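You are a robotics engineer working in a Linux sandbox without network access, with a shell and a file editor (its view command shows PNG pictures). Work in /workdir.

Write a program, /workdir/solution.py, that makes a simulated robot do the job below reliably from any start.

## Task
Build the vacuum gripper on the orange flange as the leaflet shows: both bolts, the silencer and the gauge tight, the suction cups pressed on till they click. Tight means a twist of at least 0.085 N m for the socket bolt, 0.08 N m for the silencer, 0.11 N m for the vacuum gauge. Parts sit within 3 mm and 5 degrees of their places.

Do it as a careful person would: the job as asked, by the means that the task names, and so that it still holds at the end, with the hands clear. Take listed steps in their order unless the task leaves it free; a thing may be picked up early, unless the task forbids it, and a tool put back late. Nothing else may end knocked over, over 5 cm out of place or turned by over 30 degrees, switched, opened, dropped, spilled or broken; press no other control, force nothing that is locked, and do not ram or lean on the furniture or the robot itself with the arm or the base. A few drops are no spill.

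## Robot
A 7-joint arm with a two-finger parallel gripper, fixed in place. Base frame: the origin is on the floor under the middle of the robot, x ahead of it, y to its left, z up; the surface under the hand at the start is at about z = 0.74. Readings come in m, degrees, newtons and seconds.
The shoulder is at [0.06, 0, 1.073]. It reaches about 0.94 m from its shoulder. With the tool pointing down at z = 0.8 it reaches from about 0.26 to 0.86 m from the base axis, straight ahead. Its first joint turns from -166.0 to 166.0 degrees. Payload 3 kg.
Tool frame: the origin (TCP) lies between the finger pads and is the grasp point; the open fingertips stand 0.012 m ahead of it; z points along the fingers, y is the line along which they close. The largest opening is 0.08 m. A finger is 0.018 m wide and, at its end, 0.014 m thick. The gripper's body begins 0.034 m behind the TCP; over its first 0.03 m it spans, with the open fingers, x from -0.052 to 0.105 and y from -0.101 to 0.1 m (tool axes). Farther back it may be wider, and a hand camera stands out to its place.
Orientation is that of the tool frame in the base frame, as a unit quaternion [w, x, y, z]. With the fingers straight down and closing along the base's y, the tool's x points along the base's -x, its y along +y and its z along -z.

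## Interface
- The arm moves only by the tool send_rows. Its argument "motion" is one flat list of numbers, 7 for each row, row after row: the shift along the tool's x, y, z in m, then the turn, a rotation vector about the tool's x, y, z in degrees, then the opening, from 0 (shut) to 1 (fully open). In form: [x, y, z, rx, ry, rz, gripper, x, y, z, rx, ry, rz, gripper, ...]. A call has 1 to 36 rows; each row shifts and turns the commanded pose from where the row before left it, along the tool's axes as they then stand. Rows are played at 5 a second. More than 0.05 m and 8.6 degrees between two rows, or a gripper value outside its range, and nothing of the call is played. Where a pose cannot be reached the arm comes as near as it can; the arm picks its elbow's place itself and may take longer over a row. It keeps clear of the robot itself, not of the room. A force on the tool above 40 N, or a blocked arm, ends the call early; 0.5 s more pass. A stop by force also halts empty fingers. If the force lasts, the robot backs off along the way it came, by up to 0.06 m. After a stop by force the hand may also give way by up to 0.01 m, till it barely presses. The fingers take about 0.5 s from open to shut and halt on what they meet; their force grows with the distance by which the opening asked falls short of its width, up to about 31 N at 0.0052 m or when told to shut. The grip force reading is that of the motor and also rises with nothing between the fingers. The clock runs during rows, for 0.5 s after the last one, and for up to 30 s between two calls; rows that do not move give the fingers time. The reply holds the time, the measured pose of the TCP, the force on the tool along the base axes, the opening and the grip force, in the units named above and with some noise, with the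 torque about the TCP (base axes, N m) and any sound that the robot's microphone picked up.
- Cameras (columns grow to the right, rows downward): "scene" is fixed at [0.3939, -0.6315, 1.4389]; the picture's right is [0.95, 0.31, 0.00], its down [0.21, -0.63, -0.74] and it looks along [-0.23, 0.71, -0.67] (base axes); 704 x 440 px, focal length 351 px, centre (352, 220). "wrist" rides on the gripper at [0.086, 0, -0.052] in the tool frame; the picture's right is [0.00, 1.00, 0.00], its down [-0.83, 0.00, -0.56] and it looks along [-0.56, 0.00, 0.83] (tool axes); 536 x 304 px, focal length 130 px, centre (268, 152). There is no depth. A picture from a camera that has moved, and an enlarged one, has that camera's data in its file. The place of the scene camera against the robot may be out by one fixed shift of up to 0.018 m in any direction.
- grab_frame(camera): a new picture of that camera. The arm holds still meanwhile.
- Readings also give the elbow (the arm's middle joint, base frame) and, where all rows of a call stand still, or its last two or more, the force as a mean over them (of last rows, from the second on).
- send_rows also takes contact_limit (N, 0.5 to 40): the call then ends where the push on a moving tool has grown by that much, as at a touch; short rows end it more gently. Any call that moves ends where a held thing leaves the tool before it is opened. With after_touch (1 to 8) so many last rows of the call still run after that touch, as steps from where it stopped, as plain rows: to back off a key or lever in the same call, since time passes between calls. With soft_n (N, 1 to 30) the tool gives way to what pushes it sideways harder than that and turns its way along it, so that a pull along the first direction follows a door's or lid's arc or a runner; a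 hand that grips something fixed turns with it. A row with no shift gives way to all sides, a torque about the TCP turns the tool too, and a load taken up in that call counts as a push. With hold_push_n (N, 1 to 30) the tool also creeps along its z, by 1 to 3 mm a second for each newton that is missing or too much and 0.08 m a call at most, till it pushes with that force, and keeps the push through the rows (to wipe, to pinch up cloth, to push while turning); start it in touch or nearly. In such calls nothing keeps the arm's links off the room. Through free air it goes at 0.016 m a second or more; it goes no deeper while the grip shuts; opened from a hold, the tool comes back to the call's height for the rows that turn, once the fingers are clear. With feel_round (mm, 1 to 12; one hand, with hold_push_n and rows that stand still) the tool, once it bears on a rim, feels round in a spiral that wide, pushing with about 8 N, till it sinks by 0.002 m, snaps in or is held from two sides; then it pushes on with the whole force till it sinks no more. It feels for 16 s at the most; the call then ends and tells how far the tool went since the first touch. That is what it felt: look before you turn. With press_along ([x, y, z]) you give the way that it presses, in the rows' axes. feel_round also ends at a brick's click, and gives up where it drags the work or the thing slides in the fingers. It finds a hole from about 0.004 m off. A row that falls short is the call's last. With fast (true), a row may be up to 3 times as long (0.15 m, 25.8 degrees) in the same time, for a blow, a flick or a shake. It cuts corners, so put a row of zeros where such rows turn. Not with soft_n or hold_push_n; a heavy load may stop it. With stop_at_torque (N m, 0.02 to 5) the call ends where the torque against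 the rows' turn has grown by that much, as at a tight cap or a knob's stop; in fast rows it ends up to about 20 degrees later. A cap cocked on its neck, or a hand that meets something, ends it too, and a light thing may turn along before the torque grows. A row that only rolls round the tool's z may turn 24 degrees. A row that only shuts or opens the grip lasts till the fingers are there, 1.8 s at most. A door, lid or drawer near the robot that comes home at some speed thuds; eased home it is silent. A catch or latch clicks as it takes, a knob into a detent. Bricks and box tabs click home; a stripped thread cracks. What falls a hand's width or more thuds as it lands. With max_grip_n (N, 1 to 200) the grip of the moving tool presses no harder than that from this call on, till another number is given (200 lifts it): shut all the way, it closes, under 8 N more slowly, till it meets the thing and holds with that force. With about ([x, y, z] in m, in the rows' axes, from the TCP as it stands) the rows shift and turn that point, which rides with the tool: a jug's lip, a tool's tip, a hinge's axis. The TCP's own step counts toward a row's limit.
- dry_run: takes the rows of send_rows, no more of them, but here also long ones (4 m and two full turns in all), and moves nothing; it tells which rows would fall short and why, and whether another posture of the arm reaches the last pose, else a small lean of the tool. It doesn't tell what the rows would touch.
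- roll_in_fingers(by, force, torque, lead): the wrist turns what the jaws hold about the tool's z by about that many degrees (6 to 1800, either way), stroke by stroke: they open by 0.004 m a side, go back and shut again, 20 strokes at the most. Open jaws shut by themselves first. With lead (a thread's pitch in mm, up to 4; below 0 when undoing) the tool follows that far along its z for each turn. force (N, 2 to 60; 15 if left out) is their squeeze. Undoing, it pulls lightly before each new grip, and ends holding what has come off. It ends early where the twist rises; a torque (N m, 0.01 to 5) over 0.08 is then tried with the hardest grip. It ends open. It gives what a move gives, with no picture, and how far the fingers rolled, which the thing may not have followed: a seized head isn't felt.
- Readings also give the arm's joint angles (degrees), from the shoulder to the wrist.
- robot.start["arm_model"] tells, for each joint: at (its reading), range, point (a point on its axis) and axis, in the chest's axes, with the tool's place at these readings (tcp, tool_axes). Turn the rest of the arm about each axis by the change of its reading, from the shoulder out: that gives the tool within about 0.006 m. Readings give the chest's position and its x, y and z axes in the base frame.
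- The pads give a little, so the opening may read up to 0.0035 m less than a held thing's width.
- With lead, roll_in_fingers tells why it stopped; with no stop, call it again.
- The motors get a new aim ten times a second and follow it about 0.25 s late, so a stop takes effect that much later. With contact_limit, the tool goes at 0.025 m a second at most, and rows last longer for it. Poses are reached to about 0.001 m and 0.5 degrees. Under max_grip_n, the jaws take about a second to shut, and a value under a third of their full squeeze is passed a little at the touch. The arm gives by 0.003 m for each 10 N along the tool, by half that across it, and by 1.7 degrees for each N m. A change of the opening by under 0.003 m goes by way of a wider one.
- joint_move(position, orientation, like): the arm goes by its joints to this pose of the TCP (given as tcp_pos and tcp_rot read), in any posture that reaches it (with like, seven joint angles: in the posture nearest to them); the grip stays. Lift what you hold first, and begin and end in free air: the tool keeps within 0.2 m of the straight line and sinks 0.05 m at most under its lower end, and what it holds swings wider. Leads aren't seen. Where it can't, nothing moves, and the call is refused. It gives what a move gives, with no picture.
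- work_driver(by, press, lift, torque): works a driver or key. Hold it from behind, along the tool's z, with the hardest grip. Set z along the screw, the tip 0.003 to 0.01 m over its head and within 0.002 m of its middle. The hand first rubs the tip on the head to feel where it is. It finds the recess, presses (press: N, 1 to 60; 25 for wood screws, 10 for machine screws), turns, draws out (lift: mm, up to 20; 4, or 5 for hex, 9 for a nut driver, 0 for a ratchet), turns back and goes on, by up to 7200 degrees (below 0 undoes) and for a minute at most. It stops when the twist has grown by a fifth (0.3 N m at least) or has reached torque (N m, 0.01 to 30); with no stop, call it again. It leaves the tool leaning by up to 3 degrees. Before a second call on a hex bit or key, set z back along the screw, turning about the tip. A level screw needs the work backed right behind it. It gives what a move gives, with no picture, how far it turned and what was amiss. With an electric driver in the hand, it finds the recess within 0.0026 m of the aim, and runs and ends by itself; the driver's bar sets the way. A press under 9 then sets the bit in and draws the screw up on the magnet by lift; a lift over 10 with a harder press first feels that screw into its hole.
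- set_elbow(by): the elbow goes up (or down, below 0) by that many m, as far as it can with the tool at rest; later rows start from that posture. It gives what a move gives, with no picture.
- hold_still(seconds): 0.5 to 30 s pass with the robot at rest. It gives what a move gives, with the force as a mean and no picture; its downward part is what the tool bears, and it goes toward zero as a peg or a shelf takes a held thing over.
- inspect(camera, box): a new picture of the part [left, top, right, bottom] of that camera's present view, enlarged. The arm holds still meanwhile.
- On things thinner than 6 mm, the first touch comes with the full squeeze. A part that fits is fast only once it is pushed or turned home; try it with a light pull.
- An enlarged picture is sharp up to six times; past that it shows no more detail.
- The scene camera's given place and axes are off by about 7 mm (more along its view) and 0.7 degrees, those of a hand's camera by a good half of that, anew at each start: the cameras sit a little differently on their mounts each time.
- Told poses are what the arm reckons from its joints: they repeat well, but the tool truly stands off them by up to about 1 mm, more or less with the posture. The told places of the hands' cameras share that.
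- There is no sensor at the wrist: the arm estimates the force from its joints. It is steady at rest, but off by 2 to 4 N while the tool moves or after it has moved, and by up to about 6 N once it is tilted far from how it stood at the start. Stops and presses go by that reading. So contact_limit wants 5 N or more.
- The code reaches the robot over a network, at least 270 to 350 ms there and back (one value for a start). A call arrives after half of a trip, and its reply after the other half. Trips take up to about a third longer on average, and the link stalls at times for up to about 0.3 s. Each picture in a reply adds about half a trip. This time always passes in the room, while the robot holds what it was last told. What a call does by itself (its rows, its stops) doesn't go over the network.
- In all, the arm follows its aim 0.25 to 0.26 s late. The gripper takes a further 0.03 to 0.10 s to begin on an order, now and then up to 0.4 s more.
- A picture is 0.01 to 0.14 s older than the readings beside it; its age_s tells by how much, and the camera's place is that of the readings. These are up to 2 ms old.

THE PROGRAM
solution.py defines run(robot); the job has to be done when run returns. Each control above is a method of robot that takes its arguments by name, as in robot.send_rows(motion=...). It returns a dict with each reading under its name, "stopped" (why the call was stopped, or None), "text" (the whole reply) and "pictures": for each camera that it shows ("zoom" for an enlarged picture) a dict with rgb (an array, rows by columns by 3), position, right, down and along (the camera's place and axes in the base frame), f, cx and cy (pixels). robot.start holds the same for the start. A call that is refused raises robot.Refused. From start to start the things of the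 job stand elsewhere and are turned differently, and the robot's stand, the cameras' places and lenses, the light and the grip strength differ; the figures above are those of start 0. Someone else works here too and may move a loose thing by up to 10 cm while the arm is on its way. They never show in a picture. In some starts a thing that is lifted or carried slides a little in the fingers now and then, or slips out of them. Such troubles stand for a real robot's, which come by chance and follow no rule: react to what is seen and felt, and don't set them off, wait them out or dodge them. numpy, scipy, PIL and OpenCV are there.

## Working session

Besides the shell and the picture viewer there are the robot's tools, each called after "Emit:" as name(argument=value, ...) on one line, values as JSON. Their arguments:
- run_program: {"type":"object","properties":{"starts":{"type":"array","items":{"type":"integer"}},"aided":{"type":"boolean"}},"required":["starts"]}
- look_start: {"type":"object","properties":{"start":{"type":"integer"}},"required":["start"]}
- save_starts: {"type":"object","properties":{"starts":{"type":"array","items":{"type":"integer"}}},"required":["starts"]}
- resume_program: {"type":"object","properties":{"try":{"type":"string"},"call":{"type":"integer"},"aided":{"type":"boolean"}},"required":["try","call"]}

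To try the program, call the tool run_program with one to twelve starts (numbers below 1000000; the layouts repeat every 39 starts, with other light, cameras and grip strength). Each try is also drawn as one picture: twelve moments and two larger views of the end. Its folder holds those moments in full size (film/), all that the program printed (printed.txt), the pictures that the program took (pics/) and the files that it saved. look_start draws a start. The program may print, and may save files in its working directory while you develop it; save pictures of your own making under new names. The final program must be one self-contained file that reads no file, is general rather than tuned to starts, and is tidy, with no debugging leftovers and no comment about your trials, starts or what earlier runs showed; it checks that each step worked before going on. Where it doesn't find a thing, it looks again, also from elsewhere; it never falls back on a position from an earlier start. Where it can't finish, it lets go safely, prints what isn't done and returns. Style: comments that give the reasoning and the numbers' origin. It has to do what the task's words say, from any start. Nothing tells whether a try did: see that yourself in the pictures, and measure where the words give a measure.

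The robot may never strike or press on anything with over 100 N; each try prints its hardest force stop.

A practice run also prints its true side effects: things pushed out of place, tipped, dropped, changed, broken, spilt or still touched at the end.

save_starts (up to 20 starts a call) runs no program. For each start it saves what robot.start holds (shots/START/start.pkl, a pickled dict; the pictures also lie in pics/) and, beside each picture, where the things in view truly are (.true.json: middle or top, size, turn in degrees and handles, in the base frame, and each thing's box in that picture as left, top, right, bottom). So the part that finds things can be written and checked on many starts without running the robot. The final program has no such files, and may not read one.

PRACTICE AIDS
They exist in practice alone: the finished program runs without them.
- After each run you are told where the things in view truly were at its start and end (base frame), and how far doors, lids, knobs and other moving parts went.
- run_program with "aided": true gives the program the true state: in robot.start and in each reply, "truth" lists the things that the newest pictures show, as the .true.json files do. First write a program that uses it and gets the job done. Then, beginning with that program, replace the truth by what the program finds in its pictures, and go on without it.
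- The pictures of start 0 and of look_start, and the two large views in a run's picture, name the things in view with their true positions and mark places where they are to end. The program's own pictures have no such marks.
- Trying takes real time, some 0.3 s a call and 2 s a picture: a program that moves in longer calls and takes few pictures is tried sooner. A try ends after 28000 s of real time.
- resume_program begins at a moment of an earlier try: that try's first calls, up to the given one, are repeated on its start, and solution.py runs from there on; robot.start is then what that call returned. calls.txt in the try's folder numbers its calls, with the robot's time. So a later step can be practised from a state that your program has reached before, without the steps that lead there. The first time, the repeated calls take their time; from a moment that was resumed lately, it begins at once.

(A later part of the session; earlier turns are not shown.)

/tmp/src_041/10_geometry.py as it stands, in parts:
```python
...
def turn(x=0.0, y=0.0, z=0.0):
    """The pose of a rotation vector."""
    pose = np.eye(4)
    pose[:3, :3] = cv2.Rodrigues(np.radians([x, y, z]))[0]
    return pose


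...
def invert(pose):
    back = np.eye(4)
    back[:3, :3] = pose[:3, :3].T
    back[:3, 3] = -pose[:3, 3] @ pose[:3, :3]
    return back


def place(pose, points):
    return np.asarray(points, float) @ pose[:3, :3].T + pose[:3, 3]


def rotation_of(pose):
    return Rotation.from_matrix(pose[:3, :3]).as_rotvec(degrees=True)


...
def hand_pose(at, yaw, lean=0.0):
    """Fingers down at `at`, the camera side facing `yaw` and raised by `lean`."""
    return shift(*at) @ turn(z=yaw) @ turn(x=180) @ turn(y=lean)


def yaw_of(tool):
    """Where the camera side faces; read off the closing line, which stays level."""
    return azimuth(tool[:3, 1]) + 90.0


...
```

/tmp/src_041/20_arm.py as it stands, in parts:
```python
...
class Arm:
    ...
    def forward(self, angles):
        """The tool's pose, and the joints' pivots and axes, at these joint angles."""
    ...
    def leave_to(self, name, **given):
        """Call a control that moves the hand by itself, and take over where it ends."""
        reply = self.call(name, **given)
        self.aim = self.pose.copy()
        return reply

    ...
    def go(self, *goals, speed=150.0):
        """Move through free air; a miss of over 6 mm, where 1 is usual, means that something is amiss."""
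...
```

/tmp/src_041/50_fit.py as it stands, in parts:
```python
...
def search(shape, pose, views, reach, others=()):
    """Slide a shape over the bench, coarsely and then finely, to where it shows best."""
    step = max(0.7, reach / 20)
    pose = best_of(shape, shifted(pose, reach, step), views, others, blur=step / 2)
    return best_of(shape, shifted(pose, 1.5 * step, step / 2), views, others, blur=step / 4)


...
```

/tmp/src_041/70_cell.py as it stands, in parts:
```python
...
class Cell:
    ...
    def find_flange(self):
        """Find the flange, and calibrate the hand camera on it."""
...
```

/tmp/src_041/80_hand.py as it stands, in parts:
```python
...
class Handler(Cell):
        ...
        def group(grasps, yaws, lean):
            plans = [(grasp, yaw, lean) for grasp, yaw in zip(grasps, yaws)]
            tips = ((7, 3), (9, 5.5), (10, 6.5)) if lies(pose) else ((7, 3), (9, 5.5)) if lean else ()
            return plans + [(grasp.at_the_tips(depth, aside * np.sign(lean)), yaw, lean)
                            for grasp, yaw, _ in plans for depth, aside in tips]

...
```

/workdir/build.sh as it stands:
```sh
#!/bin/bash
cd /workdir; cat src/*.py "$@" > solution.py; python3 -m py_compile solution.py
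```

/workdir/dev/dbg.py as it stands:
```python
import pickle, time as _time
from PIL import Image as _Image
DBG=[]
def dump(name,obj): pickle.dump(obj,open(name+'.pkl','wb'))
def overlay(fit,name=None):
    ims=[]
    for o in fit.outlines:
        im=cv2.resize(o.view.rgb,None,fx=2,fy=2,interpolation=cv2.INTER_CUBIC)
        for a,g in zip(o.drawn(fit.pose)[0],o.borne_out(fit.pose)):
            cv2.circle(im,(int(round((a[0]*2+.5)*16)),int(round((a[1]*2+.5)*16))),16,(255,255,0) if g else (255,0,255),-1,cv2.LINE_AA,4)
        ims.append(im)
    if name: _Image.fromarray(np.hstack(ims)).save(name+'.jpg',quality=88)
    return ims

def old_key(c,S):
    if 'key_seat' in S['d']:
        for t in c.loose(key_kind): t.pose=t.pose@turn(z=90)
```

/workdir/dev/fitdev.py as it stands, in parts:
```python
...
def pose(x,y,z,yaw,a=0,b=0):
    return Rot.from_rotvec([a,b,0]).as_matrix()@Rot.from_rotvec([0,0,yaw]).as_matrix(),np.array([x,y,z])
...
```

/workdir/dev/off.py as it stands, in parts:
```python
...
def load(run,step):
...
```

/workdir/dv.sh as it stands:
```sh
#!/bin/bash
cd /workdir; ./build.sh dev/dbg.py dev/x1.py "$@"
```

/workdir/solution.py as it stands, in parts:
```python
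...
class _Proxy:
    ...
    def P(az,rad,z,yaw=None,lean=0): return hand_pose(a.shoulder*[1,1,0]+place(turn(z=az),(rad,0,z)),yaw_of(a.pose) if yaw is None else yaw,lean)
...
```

Emit:
run_program(starts=[122])

```text
start 122: the program ran to its end; ended at 11 s after 23 calls; force stops 0; side effects: none; picture: runs/045_start122/film.png
truly, at the start (base frame, m): adapter disc middle [0.001, 0.597, 0.747], turned 80.0 degrees; gripper plate middle [-0.115, 0.601, 0.764], turned 86.0 degrees; ejector cartridge middle [0.223, 0.662, 0.758], turned -48.0 degrees; silencer middle [0.174, 0.566, 0.753], turned -3.0 degrees; vacuum gauge middle [0.032, 0.765, 0.753], turned 114.0 degrees; suction cup middle [0.182, 0.667, 0.761], turned 176.0 degrees; suction cup middle [0.027, 0.654, 0.753], turned -77.0 degrees; suction cup middle [0.088, 0.722, 0.753], turned -155.0 degrees; suction cup middle [0.144, 0.5, 0.753], turned -46.0 degrees
truly, at the end (base frame, m): adapter disc middle [0.001, 0.597, 0.747], turned 80.0 degrees; gripper plate middle [-0.115, 0.601, 0.764], turned 86.0 degrees; ejector cartridge middle [0.223, 0.662, 0.758], turned -48.0 degrees; silencer middle [0.174, 0.566, 0.753], turned -3.0 degrees; vacuum gauge middle [0.032, 0.765, 0.753], turned 114.0 degrees; suction cup middle [0.182, 0.667, 0.761], turned 176.0 degrees; suction cup middle [0.027, 0.654, 0.753], turned -77.0 degrees; suction cup middle [0.088, 0.722, 0.753], turned -155.0 degrees; suction cup middle [0.144, 0.5, 0.753], turned -46.0 degrees
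obot's body; short by 0.23 m and 0.0 degrees; another posture of the arm reaches the last pose)
in 330 1073 would fall short: row 2, 3, 4, 5 (row 2: the arm would meet the robot's body; short by 0.085 m and 0.0 degrees; another posture of the arm reaches the last pose)
in 260 1073 would fall short: row 2, 3, 4, 5 (row 2: the arm would meet the robot's body; short by 0.155 m and 0.0 degrees; another posture of the arm reaches the last pose)
in 200 1073 would fall short: row 2, 3, 4, 5 (row 2: the arm would meet the robot's body; short by 0.211 m and 0.0 degrees; another posture of the arm reaches the last pose)
in 330 1200 would fall short: row 2, 3, 4, 5 (row 2: the arm would meet the robot's body; short by 0.085 m and 0.0 degrees; another posture of the arm reaches the last pose)
in 260 1200 would fall short: row 2, 3, 4, 5 (row 2: the arm would meet the robot's body; short by 0.155 m and 0.0 degrees; another posture of the arm reaches the last pose)
in 200 1200 would fall short: row 2, 3, 4, 5 (row 2: the arm would meet the robot's body; short by 0.211 m and 0.0 degrees; another posture of the arm reaches the last pose)
in 330 1300 would fall short: row 1, 2, 3, 4, 5 (row 1: the arm would meet the robot's body; short by 0.071 m and 0.0 degrees; another posture of the arm reaches the last pose)
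in 260 1300 would fall short: row 1, 2, 3, 4, 5 (row 1: the arm would meet the robot's body; short by 0.071 m and 0.0 degrees; another posture of the arm reaches the last pose)
in 200 1300 would fall short: row 1, 2, 3, 4, 5 (row 1: the arm would meet the robot's body; short by 0.071 m and 0.0 degrees; another posture of the arm reaches the last pose)
in 330 1400 would fall short: row 1, 2, 3, 4, 5 (row 1: the arm would meet the robot's body; short by 0.171 m and 0.0 degrees; another posture of the arm reaches the last pose)
in 260 1400 would fall short: row 1, 2, 3, 4, 5 (row 1: the arm would meet the robot's body; short by 0.171 m and 0.0 degrees; another posture of the arm reaches the last pose)
in 200 1400 would fall short: row 1, 2, 3, 4, 5 (row 1: the arm would meet the robot's body; short by 0.171 m and 0.0 degrees; another posture of the arm reaches the last pose)
0.05 None False
elbow [ 86. -23.  40. 137.  17.  62. 116.] tcp [-221.  346. 1073.] yaw 180 elbow [0.0019, -0.0631, 1.3881] wrist [-183.  267. 1280.]
-0.1 None False
elbow [ 50. -53.  65. 134.  48.  80.  91.] tcp [-221.  346. 1073.] yaw 180 elbow [-0.1479, -0.129, 1.2888] wrist [-219.  258. 1280.]
```

```bash
cd /workdir && cut -c1-170 runs/045_start122/printed.txt | head -12; python3 - <<'EOF'
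import json,numpy as np
from PIL import Image,ImageDraw
W=Image.new('RGB',(1408,880))
for i,d in enumerate(['040_start110','040_start116','041_start127','040_start119']):
    j=json.load(open(f'/workdir/runs/{d}/pics/000_scene.json')); im=Image.open(f'/workdir/runs/{d}/pics/000_scene.png').convert('RGB'); D=ImageDraw.Draw(im)
    for z in np.arange(.74,1.8,.1):
        v=np.array([-.183,.175,z])-j['position']; a=v@j['along']
        if a>.05:
            x,y=j['cx']+j['f']*(v@j['right'])/a,j['cy']+j['f']*(v@j['down'])/a; D.ellipse((x-2,y-2,x+2,y+2),fill='red'); D.text((x+5,y),f'{z:.2f}',fill='yellow')
    W.paste(im,(704*(i%2),440*(i//2)))
W.save('/tmp/a.png')
EOF
```

```text
start [ 60. -39.  61. 135.  36.  71. 100.] tcp [-221.  346. 1073.] yaw 180 elbow [-0.0869, -0.11, 1.3429] wrist [-205.  259. 1280.]
up 1200 would fall short: row 2, 3, 4 (row 2: the arm would meet the robot's body; short by 0.088 m and 0.0 degrees; another posture of the arm reaches the last pose)
up 1300 would fall short: row 1, 2, 3, 4 (row 1: the arm would meet the robot's body; short by 0.071 m and 0.0 degrees; another posture of the arm reaches the last pose)
up 1400 would fall short: row 1, 2, 3, 4 (row 1: the arm would meet the robot's body; short by 0.171 m and 0.0 degrees; another posture of the arm reaches the last pose)
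up 1500 would fall short: row 1, 2, 3, 4 (row 1: the arm would meet the robot's body; short by 0.271 m and 0.0 degrees; another posture of the arm reaches the last pose)
up 1600 would fall short: row 1, 2, 3, 4 (row 1: the arm would meet the robot's body; short by 0.371 m and 0.0 degrees; another posture of the arm reaches the last pose)
in 330 900 would fall short: row 2, 3, 4, 5 (row 2: the arm would meet the robot's body; short by 0.104 m and 0.0 degrees; another posture of the arm reaches the last pos
in 260 900 would fall short: row 2, 3, 4, 5 (row 2: the arm would meet the robot's body; short by 0.172 m and 0.0 degrees; another posture of the arm reaches the last pos
in 200 900 would fall short: row 2, 3, 4, 5 (row 2: the arm would meet the robot's body; short by 0.23 m and 0.0 degrees; another posture of the arm reaches the last pose
in 330 1073 would fall short: row 2, 3, 4, 5 (row 2: the arm would meet the robot's body; short by 0.085 m and 0.0 degrees; another posture of the arm reaches the last po
in 260 1073 would fall short: row 2, 3, 4, 5 (row 2: the arm would meet the robot's body; short by 0.155 m and 0.0 degrees; another posture of the arm reaches the last po
in 200 1073 would fall short: row 2, 3, 4, 5 (row 2: the arm would meet the robot's body; short by 0.211 m and 0.0 degrees; another posture of the arm reaches the last po
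```

View /tmp/a.png

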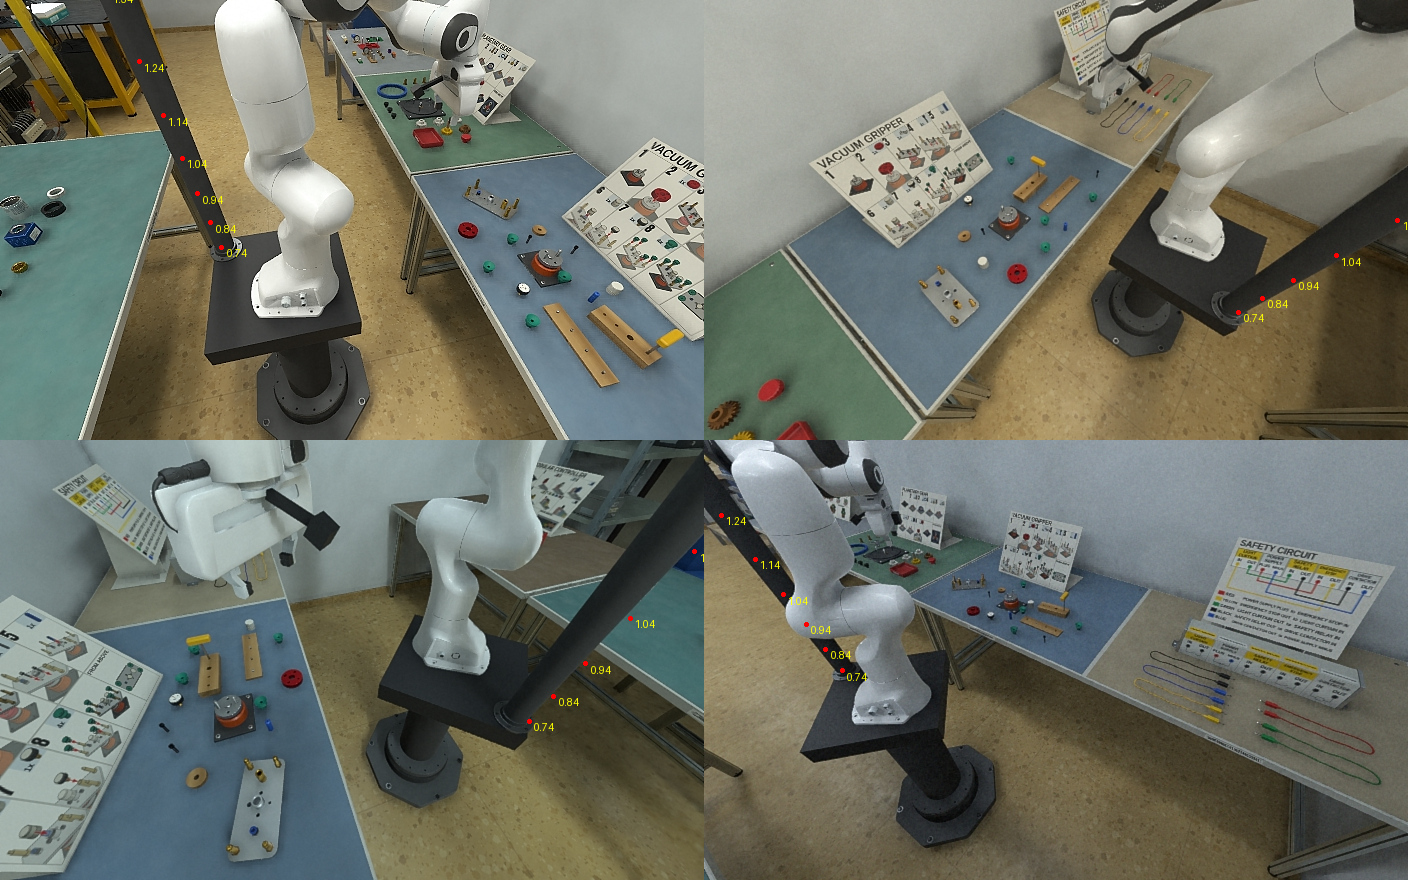

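```bash
cd /workdir && python3 - <<'EOF'
from PIL import Image
W=Image.new('RGB',(1408,880))
for i,d in enumerate([1058,1565,1136,1760]):
    W.paste(Image.open(f'/workdir/shots/{d}/pics/000_scene.png').convert('RGB'),(704*(i%2),440*(i//2)))
W.save('/tmp/a.png')
EOF
cat > dev/e_post.py <<'EOF'
def experiment(c):
    a=c.arm; r=a.robot
    def show(tag):
        q=np.array(a.reply['joint angles']); T,P,A=a.forward(q)
        print(tag,q.round(),'tcp',a.pose[:3,3].round(),'yaw',round(yaw_of(a.pose)),'elbow',a.reply['elbow'],'wrist',P[5].round(),a.force.round())
    show('start')
    for by in (.15,):
        x=a.leave_to('set_elbow',by=by); print(by,x['stopped'],'out of reach' in x['text']); show('elbow')
    r.grab_frame(camera='scene')
    try: c.find_flange()
    except Trouble as t: print(t)
    show('end')
EOF
./dv.sh dev/e_post.py
```

```text
(no output)
```

View /tmp/a.png

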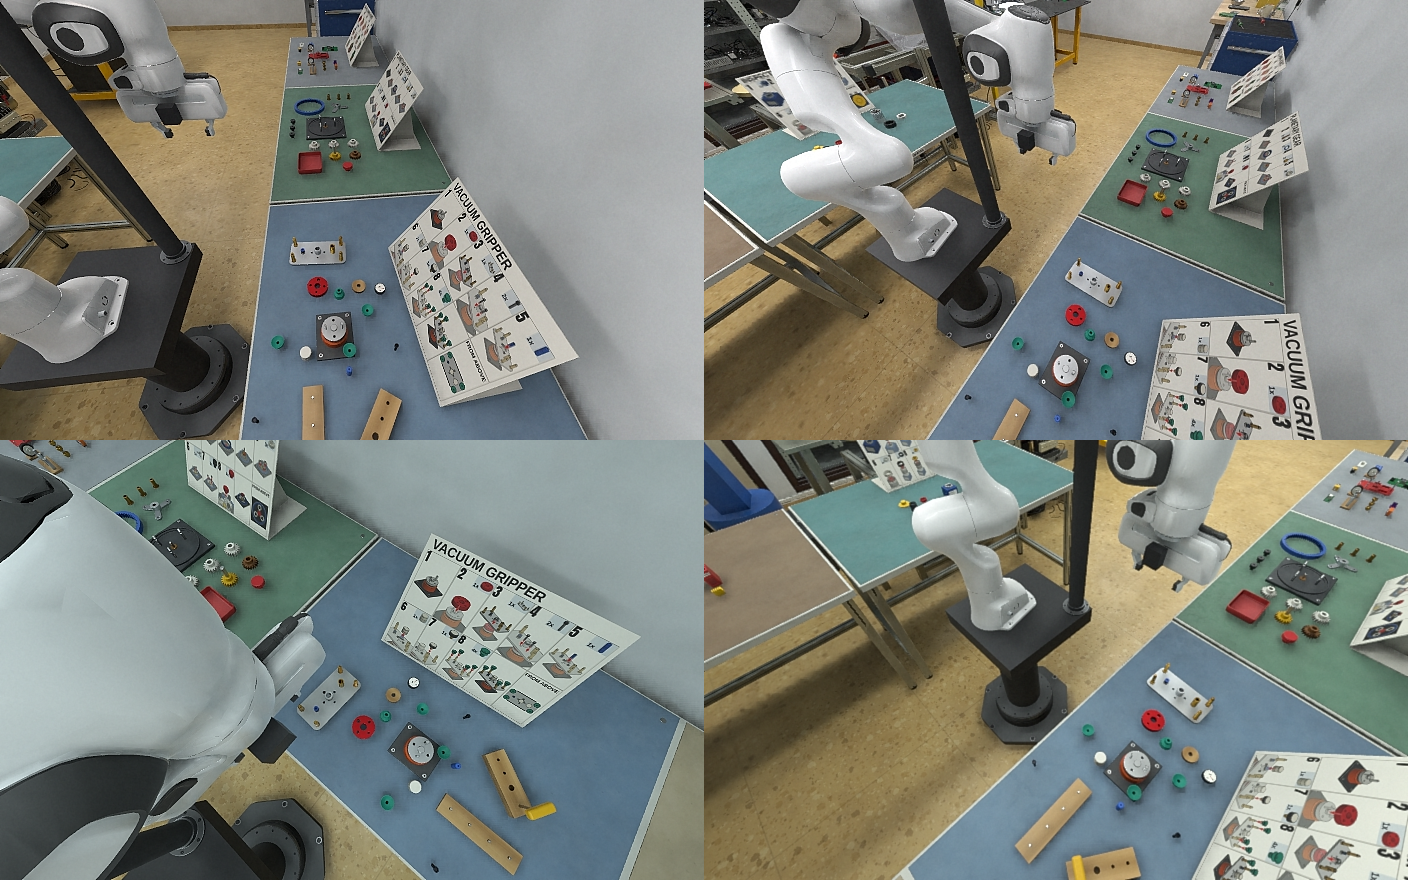

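Emit:
run_program(starts=[122,1058,1565])

```text
start 122: the program ran to its end; ended at 6 s after 4 calls; force stops 0; side effects: none; picture: runs/046_start122/film.png
truly, at the start (base frame, m): adapter disc middle [0.001, 0.597, 0.747], turned 80.0 degrees; gripper plate middle [-0.115, 0.601, 0.764], turned 86.0 degrees; ejector cartridge middle [0.223, 0.662, 0.758], turned -48.0 degrees; silencer middle [0.174, 0.566, 0.753], turned -3.0 degrees; vacuum gauge middle [0.032, 0.765, 0.753], turned 114.0 degrees; suction cup middle [0.182, 0.667, 0.761], turned 176.0 degrees; suction cup middle [0.027, 0.654, 0.753], turned -77.0 degrees; suction cup middle [0.088, 0.722, 0.753], turned -155.0 degrees; suction cup middle [0.144, 0.5, 0.753], turned -46.0 degrees
truly, at the end (base frame, m): adapter disc middle [0.001, 0.597, 0.747], turned 80.0 degrees; gripper plate middle [-0.115, 0.601, 0.764], turned 86.0 degrees; ejector cartridge middle [0.223, 0.662, 0.758], turned -48.0 degrees; silencer middle [0.174, 0.566, 0.753], turned -3.0 degrees; vacuum gauge middle [0.032, 0.765, 0.753], turned 114.0 degrees; suction cup middle [0.182, 0.667, 0.761], turned 176.0 degrees; suction cup middle [0.027, 0.654, 0.753], turned -77.0 degrees; suction cup middle [0.088, 0.722, 0.753], turned -155.0 degrees; suction cup middle [0.144, 0.5, 0.753], turned -46.0 degrees; gauge stand middle [0.01, 0.71, 0.745], turned 0.0 degrees
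start [ 60. -39.  61. 135.  36.  71. 100.] tcp [-221.  346. 1073.] yaw 180 elbow [-0.0869, -0.11, 1.3429] wrist [-205.  259. 1280.] [0. 0. 0.]
0.15 None True
elbow [ 86. -23.  40. 137.  17.  62. 116.] tcp [-221.  346. 1073.] yaw 180 elbow [0.0019, -0.0631, 1.3881] wrist [-183.  267. 1280.] [2. 0. 0.]
the arm did not get where it was sent (it is out of reach)
end [ 11. -82.  69. 130.  70. 101.  23.] tcp [ -81.  448. 1039.] yaw 215 elbow [-0.2579, 0.0161, 1.1461] wrist [-128.  373. 1246.] [-0.  0. -1.]

start 1058: the program ran to its end; ended at 7 s after 4 calls; force stops 0; side effects: none; picture: runs/046_start1058/film.png
truly, at the start (base frame, m): adapter disc middle [0.001, 0.597, 0.747], turned 80.0 degrees; gripper plate middle [-0.115, 0.601, 0.764], turned 86.0 degrees; ejector cartridge middle [0.223, 0.662, 0.758], turned -48.0 degrees; socket bolt middle [0.292, 0.466, 0.756], turned 136.0 degrees; silencer middle [0.174, 0.566, 0.753], turned -3.0 degrees; vacuum gauge middle [0.032, 0.765, 0.753], turned 114.0 degrees; suction cup middle [0.182, 0.667, 0.761], turned 176.0 degrees; suction cup middle [0.027, 0.654, 0.753], turned -77.0 degrees; suction cup middle [0.088, 0.722, 0.753], turned -155.0 degrees; suction cup middle [0.144, 0.5, 0.753], turned -46.0 degrees
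truly, at the end (base frame, m): adapter disc middle [0.001, 0.597, 0.747], turned 80.0 degrees; gripper plate middle [-0.115, 0.601, 0.764], turned 86.0 degrees; ejector cartridge middle [0.223, 0.662, 0.758], turned -48.0 degrees; socket bolt middle [0.292, 0.466, 0.756], turned 136.0 degrees; silencer middle [0.174, 0.566, 0.753], turned -3.0 degrees; vacuum gauge middle [0.032, 0.765, 0.753], turned 114.0 degrees; suction cup middle [0.182, 0.667, 0.761], turned 176.0 degrees; suction cup middle [0.027, 0.654, 0.753], turned -77.0 degrees; suction cup middle [0.088, 0.722, 0.753], turned -155.0 degrees; suction cup middle [0.144, 0.5, 0.753], turned -46.0 degrees; gauge stand middle [0.01, 0.71, 0.745], turned 0.0 degrees
start [ 64. -38.  57. 132.  33.  73. 105.] tcp [-238.  335. 1100.] yaw 180 elbow [-0.0709, -0.1129, 1.3502] wrist [-214.  250. 1307.] [0. 0. 0.]
0.15 None True
elbow [ 85. -25.  42. 134.  18.  67. 117.] tcp [-237.  335. 1100.] yaw 180 elbow [-0.001, -0.0749, 1.385] wrist [-197.  257. 1307.] [-0. -0. -0.]
the arm did not get where it was sent (it is out of reach)
end [ -6. -81.  73. 119.  73. 100.  -4.] tcp [ -12.  522. 1029.] yaw 235 elbow [-0.2379, 0.112, 1.1481] wrist [ -67.  454. 1237.] [ 0. -1.  1.]

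start 1565: the program ran to its end; ended at 7 s after 4 calls; force stops 0; side effects: none; picture: runs/046_start1565/film.png
truly, at the start (base frame, m): adapter disc middle [0.001, 0.597, 0.747], turned 80.0 degrees; gripper plate middle [-0.115, 0.601, 0.764], turned 86.0 degrees; ejector cartridge middle [0.223, 0.662, 0.758], turned -48.0 degrees; socket bolt middle [0.183, 0.777, 0.756], turned -113.0 degrees; silencer middle [0.174, 0.566, 0.753], turned -3.0 degrees; vacuum gauge middle [0.032, 0.765, 0.753], turned 114.0 degrees; suction cup middle [0.182, 0.667, 0.761], turned 176.0 degrees; suction cup middle [0.027, 0.654, 0.753], turned -77.0 degrees; suction cup middle [0.088, 0.722, 0.753], turned -155.0 degrees; suction cup middle [0.144, 0.5, 0.753], turned -46.0 degrees
truly, at the end (base frame, m): adapter disc middle [0.001, 0.597, 0.747], turned 80.0 degrees; gripper plate middle [-0.115, 0.601, 0.764], turned 86.0 degrees; ejector cartridge middle [0.223, 0.662, 0.758], turned -48.0 degrees; socket bolt middle [0.183, 0.777, 0.756], turned -113.0 degrees; silencer middle [0.174, 0.566, 0.753], turned -3.0 degrees; vacuum gauge middle [0.032, 0.765, 0.753], turned 114.0 degrees; suction cup middle [0.182, 0.667, 0.761], turned 176.0 degrees; suction cup middle [0.027, 0.654, 0.753], turned -77.0 degrees; suction cup middle [0.088, 0.722, 0.753], turned -155.0 degrees; suction cup middle [0.144, 0.5, 0.753], turned -46.0 degrees; gauge stand middle [0.01, 0.71, 0.745], turned 0.0 degrees; peg board middle [0.335, 0.58, 0.747], turned 0.0 degrees
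start [ 57. -41.  61. 135.  37.  72.  98.] tcp [-211.  352. 1071.] yaw 180 elbow [-0.0959, -0.109, 1.3381] wrist [-198.  265. 1278.] [0. 0. 0.]
0.15 None True
elbow [ 79. -25.  45. 137.  20.  63. 112.] tcp [-211.  352. 1071.] yaw 180 elbow [-0.0119, -0.0701, 1.3842] wrist [-179.  270. 1278.] [ 0. -0.  0.]
the arm did not get where it was sent (it is out of reach)
end [ -6. -81.  74. 123.  73.  99.  -6.] tcp [   8.  510. 1018.] yaw 234 elbow [-0.2391, 0.1099, 1.1448] wrist [ -51.  445. 1226.] [ 2. -1.  2.]
```

```bash
cd /workdir && python3 - <<'EOF'
import json,numpy as np
np.set_printoptions(suppress=True,precision=3)
def g(d,u,v,z=.745):
    j=json.load(open(d+'/pics/000_scene.json')); r=np.array(j['along'])+np.array(j['right'])*(u-j['cx'])/j['f']+np.array(j['down'])*(v-j['cy'])/j['f']; p=np.array(j['position']); return p+r*(z-p[2])/r[2]
for d,u,v in (('shots/1058',180,254),('shots/1565',291,221),('shots/1760',372,169),('shots/1136',208,378),('runs/041_start122',228,190),('runs/040_start110',226,249),('runs/040_start116',522,303),('runs/041_start127',513,276),('runs/040_start119',143,234)):
    print(d,g(d,u,v))
EOF
```

```text
shots/1058 [-0.153  0.189  0.745]
shots/1565 [-0.162  0.178  0.745]
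shots/1760 [-0.129  0.211  0.745]
shots/1136 [-0.143  0.232  0.745]
runs/041_start122 [-0.181  0.177  0.745]
runs/040_start110 [-0.169  0.161  0.745]
runs/040_start116 [-0.148  0.173  0.745]
runs/041_start127 [-0.146  0.181  0.745]
runs/040_start119 [-0.158  0.149  0.745]
```

```bash
cd /workdir && cat > dev/e_post.py <<'EOF'
def experiment(c):
    a=c.arm; r=a.robot
    def show(tag):
        q=np.array(a.reply['joint angles']); T,P,A=a.forward(q)
        print(tag,q.round(),'tcp',a.pose[:3,3].round(),'yaw',round(yaw_of(a.pose)),'elbow',a.reply['elbow'],a.force.round())
    def P(az,rad,z): return hand_pose(a.shoulder*[1,1,0]+place(turn(z=az),(rad,0,z)),az+180)
    def dry(tag,*goals):
        m=[];s=a.aim
        for g in goals:
            st=invert(s)@g; m+=[*st[:3,3]/1000,*rotation_of(st),1]; s=g
        t=r.dry_run(motion=[float(v) for v in m])['text']; print(tag,t[:110]); return 'every row' in t
    show('start'); z0=a.pose[2,3]
    dry('direct',P(90,500,1000))
    good=None
    for back in (160,175):
      for rad,z in ((150,1350),(120,1400),(180,1300)):
        path=[P(145,450,z0),P(back,450,z0),P(back,300,z-80),P(back,rad,z),P(140,rad,z),P(110,rad,z),P(80,rad,z),P(80,300,z-80),P(80,500,1100)]
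        if dry(f'{back} {rad} {z}',*path) and not good: good=path
    for g in good or ():
        try: a.go(g,speed=200); show('>')
        except Trouble as t: print(t); show('x'); break
EOF
./dv.sh dev/e_post.py
```

```text
(no output)
```

Emit:
run_program(starts=[122,1136])

```text
start 122: the program ran to its end; ended at 23 s after 16 calls; force stops 0; side effects: none; picture: runs/047_start122/film.png
truly, at the start (base frame, m): adapter disc middle [0.001, 0.597, 0.747], turned 80.0 degrees; gripper plate middle [-0.115, 0.601, 0.764], turned 86.0 degrees; ejector cartridge middle [0.223, 0.662, 0.758], turned -48.0 degrees; silencer middle [0.174, 0.566, 0.753], turned -3.0 degrees; vacuum gauge middle [0.032, 0.765, 0.753], turned 114.0 degrees; suction cup middle [0.182, 0.667, 0.761], turned 176.0 degrees; suction cup middle [0.027, 0.654, 0.753], turned -77.0 degrees; suction cup middle [0.088, 0.722, 0.753], turned -155.0 degrees; suction cup middle [0.144, 0.5, 0.753], turned -46.0 degrees
truly, at the end (base frame, m): adapter disc middle [0.001, 0.597, 0.747], turned 80.0 degrees; gripper plate middle [-0.115, 0.601, 0.764], turned 86.0 degrees; ejector cartridge middle [0.223, 0.662, 0.758], turned -48.0 degrees; silencer middle [0.174, 0.566, 0.753], turned -3.0 degrees; vacuum gauge middle [0.032, 0.765, 0.753], turned 114.0 degrees; suction cup middle [0.182, 0.667, 0.761], turned 176.0 degrees; suction cup middle [0.027, 0.654, 0.753], turned -77.0 degrees; suction cup middle [0.088, 0.722, 0.753], turned -155.0 degrees; suction cup middle [0.144, 0.5, 0.753], turned -46.0 degrees; hex key middle [0.374, 0.68, 0.793], turned -34.0 degrees; peg board middle [0.335, 0.58, 0.747], turned 0.0 degrees; gauge stand middle [0.01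, 0.71, 0.745], turned 0.0 degrees; drilled block middle [0.332, 0.708, 0.751], turned -34.0 degrees
start [ 60. -39.  61. 135.  36.  71. 100.] tcp [-221.  346. 1073.] yaw 180 elbow [-0.0869, -0.11, 1.3429] [0. 0. 0.]
direct would fall short: row 1 (row 1: the arm would meet the robot's body; short by 0.17 m and 46.0 degrees; another
160 150 1350 would fall short: row 3, 4, 5, 6, 7, 8, 9 (row 3: the arm would meet the robot's body; short by 0.051 m and 0.
160 120 1400 would fall short: row 3, 4, 5, 6, 7, 8, 9 (row 3: the arm would meet the robot's body; short by 0.059 m and 0.
160 180 1300 would fall short: row 3, 4, 5, 6, 7, 8, 9 (row 3: the arm would meet the robot's body; short by 0.043 m and 0.
175 150 1350 would fall short: row 5, 6 (row 5: the arm would meet the robot's body; short by 0.009 m and 4.0 degrees; anot
175 120 1400 every row is in reach
175 180 1300 would fall short: row 5, 6, 7, 8, 9 (row 5: the arm would meet the robot's body; short by 0.032 m and 11.0 deg
> [ 89. -28.  51. 136.  24.  65. -19.] tcp [-308.  258. 1073.] yaw -35 elbow [-0.0061, -0.1, 1.3771] [-0.  1.  1.]
> [110. -34.  58. 135.  31.  68. -25.] tcp [-388.   39. 1073.] yaw -5 elbow [0.042, -0.157, 1.3591] [-0.  2.  2.]
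> [120. -51.  27. 118.  22. 109. -30.] tcp [-238.   26. 1320.] yaw -5 elbow [0.1288, -0.193, 1.3282] [-1. -0.  1.]
> [126. -62.   9. 110.  11. 131. -38.] tcp [ -59.   10. 1400.] yaw -5 elbow [0.1891, -0.2031, 1.294] [-1.  0.  2.]
> [110. -60.   6. 111.   7. 128. -22.] tcp [ -32.   76. 1400.] yaw -40 elbow [0.133, -0.2191, 1.3041] [ 1. -2.  2.]
> [ 99. -58.   2. 111.   2. 127.  -9.] tcp [  20.  112. 1400.] yaw -70 elbow [0.091, -0.2239, 1.3091] [-1. -1.  1.]
> [ 87. -58.  -1. 111.  -2. 127.   5.] tcp [  81.  118. 1400.] yaw 260 elbow [0.049, -0.225, 1.31] [0. 0. 2.]
> [ 88. -41.  -4. 119.  -3. 103.   4.] tcp [ 112.  295. 1320.] yaw 260 elbow [0.0621, -0.146, 1.3651] [-1.  1.  3.]
> [ 87.  -9.  -7. 125.  -1.  65.   1.] tcp [ 148.  492. 1100.] yaw 260 elbow [0.071, 0.0291, 1.3979] [1. 3. 1.]

start 1136: the program ran to its end; ended at 3 s after 7 calls; force stops 0; side effects: none; picture: runs/047_start1136/film.png
truly, at the start (base frame, m): adapter disc middle [0.001, 0.597, 0.747], turned 80.0 degrees; gripper plate middle [-0.115, 0.601, 0.764], turned 86.0 degrees; ejector cartridge middle [0.223, 0.662, 0.758], turned -48.0 degrees; socket bolt middle [0.292, 0.466, 0.756], turned 136.0 degrees; silencer middle [0.174, 0.566, 0.753], turned -3.0 degrees; vacuum gauge middle [0.032, 0.765, 0.753], turned 114.0 degrees; suction cup middle [0.182, 0.667, 0.761], turned 176.0 degrees; suction cup middle [0.027, 0.654, 0.753], turned -77.0 degrees; suction cup middle [0.088, 0.722, 0.753], turned -155.0 degrees; suction cup middle [0.144, 0.5, 0.753], turned -46.0 degrees; gauge stand middle [0.01, 0.71, 0.745], turned 0.0 degrees
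truly, at the end (base frame, m): adapter disc middle [0.001, 0.597, 0.747], turned 80.0 degrees; gripper plate middle [-0.115, 0.601, 0.764], turned 86.0 degrees; ejector cartridge middle [0.223, 0.662, 0.758], turned -48.0 degrees; socket bolt middle [0.292, 0.466, 0.756], turned 136.0 degrees; silencer middle [0.174, 0.566, 0.753], turned -3.0 degrees; vacuum gauge middle [0.032, 0.765, 0.753], turned 114.0 degrees; suction cup middle [0.182, 0.667, 0.761], turned 176.0 degrees; suction cup middle [0.027, 0.654, 0.753], turned -77.0 degrees; suction cup middle [0.088, 0.722, 0.753], turned -155.0 degrees; suction cup middle [0.144, 0.5, 0.753], turned -46.0 degrees; gauge stand middle [0.01, 0.71, 0.745], turned 0.0 degrees
start [ 46. -19.  54. 123.  16.  69.  93.] tcp [ -72.  480. 1116.] yaw 180 elbow [-0.0259, 0.0067, 1.3881] [0. 0. 0.]
direct every row is in reach
160 150 1350 would fall short: row 1, 2, 3, 4, 5, 6, 7 (row 1: the arm would meet the robot's body; short by 0.191 m and 86
160 120 1400 would fall short: row 1, 2, 3, 4, 5, 6, 7, 8 (row 1: the arm would meet the robot's body; short by 0.191 m and
160 180 1300 would fall short: row 1, 2, 3, 4, 5, 6, 7 (row 1: the arm would meet the robot's body; short by 0.191 m and 86
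175 150 1350 would fall short: row 1, 2, 3, 4, 5, 6, 7 (row 1: the arm would meet the robot's body; short by 0.191 m and 86
175 120 1400 would fall short: row 1, 2, 3, 4, 5, 6, 7, 8 (row 1: the arm would meet the robot's body; short by 0.191 m and
175 180 1300 would fall short: row 1, 2, 3, 4, 5, 6, 7 (row 1: the arm would meet the robot's body; short by 0.191 m and 86
```

```bash
cd /workdir && python3 - <<'EOF'
import json,numpy as np
out=[]
for n in range(39):
    az=[]
    for f in ('scene','wrist'):
        t=json.load(open(f'/workdir/shots/{n}/pics/000_{f}.true.json'))
        az+=[np.degrees(np.arctan2(x['centre'][1],x['centre'][0]-.06)) for x in t['things'] if 'centre' in x and x['name']!='leaflet']
    out.append(f'{n}:{min(az):.0f}..{max(az):.0f}' if az else f'{n}:-')
print(' '.join(out))
EOF
cat > dev/e_post.py <<'EOF'
def experiment(c):
    a=c.arm; r=a.robot
    def show(tag):
        q=np.array(a.reply['joint angles']); T,P,A=a.forward(q)
        print(tag,q.round(),'tcp',a.pose[:3,3].round(),'yaw',round(yaw_of(a.pose)),'elbow',a.reply['elbow'],a.force.round())
    def P(az,rad,z,sw=0,lean=0): return hand_pose(a.shoulder*[1,1,0]+place(turn(z=az),(rad,0,z)),az+180+sw,lean)
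    def dry(*goals):
        m=[];s=a.aim
        for g in goals:
            st=invert(s)@g; m+=[*st[:3,3]/1000,*rotation_of(st),1]; s=g
        return r.dry_run(motion=[float(v) for v in m])['text']
    a.go(P(80,500,1100))
    import re
    for rad in (400,550,700):
      for z in (760,1020):
        azs=list(range(90,142,3))
        t=dry(*[P(az,rad,z) for az in azs]); m=re.search(r'row (\d+)',t)
        print(rad,z,azs[int(m.group(1))-1] if m else None)
    for az in (100,108,114,120,126):
        try: a.go(P(az,600,1100)); show(az)
        except Trouble as t: print(az,t); show('x'); break
    a.go(P(80,600,1100)); show('back')
EOF
./dv.sh dev/e_post.py
```

```text
0:21..77 1:11..59 2:20..75 3:-76..-23 4:23..73 5:65..106 6:-33..16 7:36..77 8:26..88 9:19..56 10:17..71 11:13..61 12:18..75 13:27..72 14:15..67 15:24..85 16:27..77 17:27..70 18:12..65 19:5..60 20:20..74 21:-28..31 22:24..72 23:14..65 24:14..61 25:31..89 26:14..63 27:27..73 28:20..67 29:11..57 30:21..75 31:-30..17 32:-27..17 33:-35..14 34:24..65 35:12..58 36:29..77 37:19..69 38:9..57
```

Emit:
run_program(starts=[5])

```text
start 5: the program ran to its end; ended at 18 s after 13 calls; force stops 0; side effects: none; picture: runs/048_start5/film.png
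truly, at the start (base frame, m): adapter disc middle [0.001, 0.597, 0.747], turned 80.0 degrees; gripper plate middle [-0.115, 0.601, 0.764], turned 86.0 degrees; ejector cartridge middle [0.223, 0.662, 0.758], turned -48.0 degrees; socket bolt middle [0.183, 0.777, 0.756], turned -113.0 degrees; silencer middle [0.174, 0.566, 0.753], turned -3.0 degrees; vacuum gauge middle [0.032, 0.765, 0.753], turned 114.0 degrees; suction cup middle [0.182, 0.667, 0.761], turned 176.0 degrees; suction cup middle [0.027, 0.654, 0.753], turned -77.0 degrees; suction cup middle [0.088, 0.722, 0.753], turned -155.0 degrees; suction cup middle [0.144, 0.5, 0.753], turned -46.0 degrees; peg board middle [0.335, 0.58, 0.747], turned 0.0 degrees; hex key middle [0.374, 0.68, 0.793], turned -34.0 degrees; drilled block middle [0.333, 0.708, 0.751], turned -34.0 degrees
truly, at the end (base frame, m): adapter disc middle [0.001, 0.597, 0.747], turned 80.0 degrees; gripper plate middle [-0.115, 0.601, 0.764], turned 86.0 degrees; ejector cartridge middle [0.223, 0.662, 0.758], turned -48.0 degrees; silencer middle [0.174, 0.566, 0.753], turned -3.0 degrees; vacuum gauge middle [0.032, 0.765, 0.753], turned 114.0 degrees; suction cup middle [0.182, 0.667, 0.761], turned 176.0 degrees; suction cup middle [0.027, 0.654, 0.753], turned -77.0 degrees; suction cup middle [0.088, 0.722, 0.753], turned -155.0 degrees; suction cup middle [0.144, 0.5, 0.753], turned -46.0 degrees; hex key middle [0.374, 0.68, 0.793], turned -34.0 degrees; peg board middle [0.335, 0.58, 0.747], turned 0.0 degrees; drilled block middle [0.333, 0.708, 0.751], turned -34.0 degrees; gauge stand middle [0.01, 0.71, 0.745], turned 0.0 degrees; leaflet middle [0.091, 0.928, 0.873], turned 4.0 degrees
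400 760 132
400 1020 120
550 760 None
550 1020 None
700 760 None
700 1020 None
100 [ 89.   8.  12. 104.  -2.  68.   1.] tcp [ -45.  591. 1100.] yaw -80 elbow [0.046, 0.1249, 1.3741] [ 0. -0. -0.]
108 [ 92.   8.  17. 104.  -3.  68.   2.] tcp [-126.  571. 1100.] yaw -72 elbow [0.0311, 0.1229, 1.3739] [ 1.  0. -0.]
114 [101.   8.  14. 104.  -2.  68.   1.] tcp [-184.  548. 1100.] yaw -66 elbow [0.0171, 0.118, 1.3751] [-0.  0. -0.]
120 [104.   8.  18. 104.  -3.  68.   2.] tcp [-241.  520. 1100.] yaw -60 elbow [0.0071, 0.1141, 1.374] [-0. -1. -0.]
126 [106.   8.  21. 104.  -3.  68.   2.] tcp [-293.  486. 1100.] yaw -54 elbow [-0.002, 0.1091, 1.3748] [ 0.  0. -1.]
back [ 82.   8.  -3. 104.   1.  68.  -0.] tcp [ 165.  591. 1100.] yaw 260 elbow [0.08, 0.1229, 1.375] [-1.  0. -0.]
```

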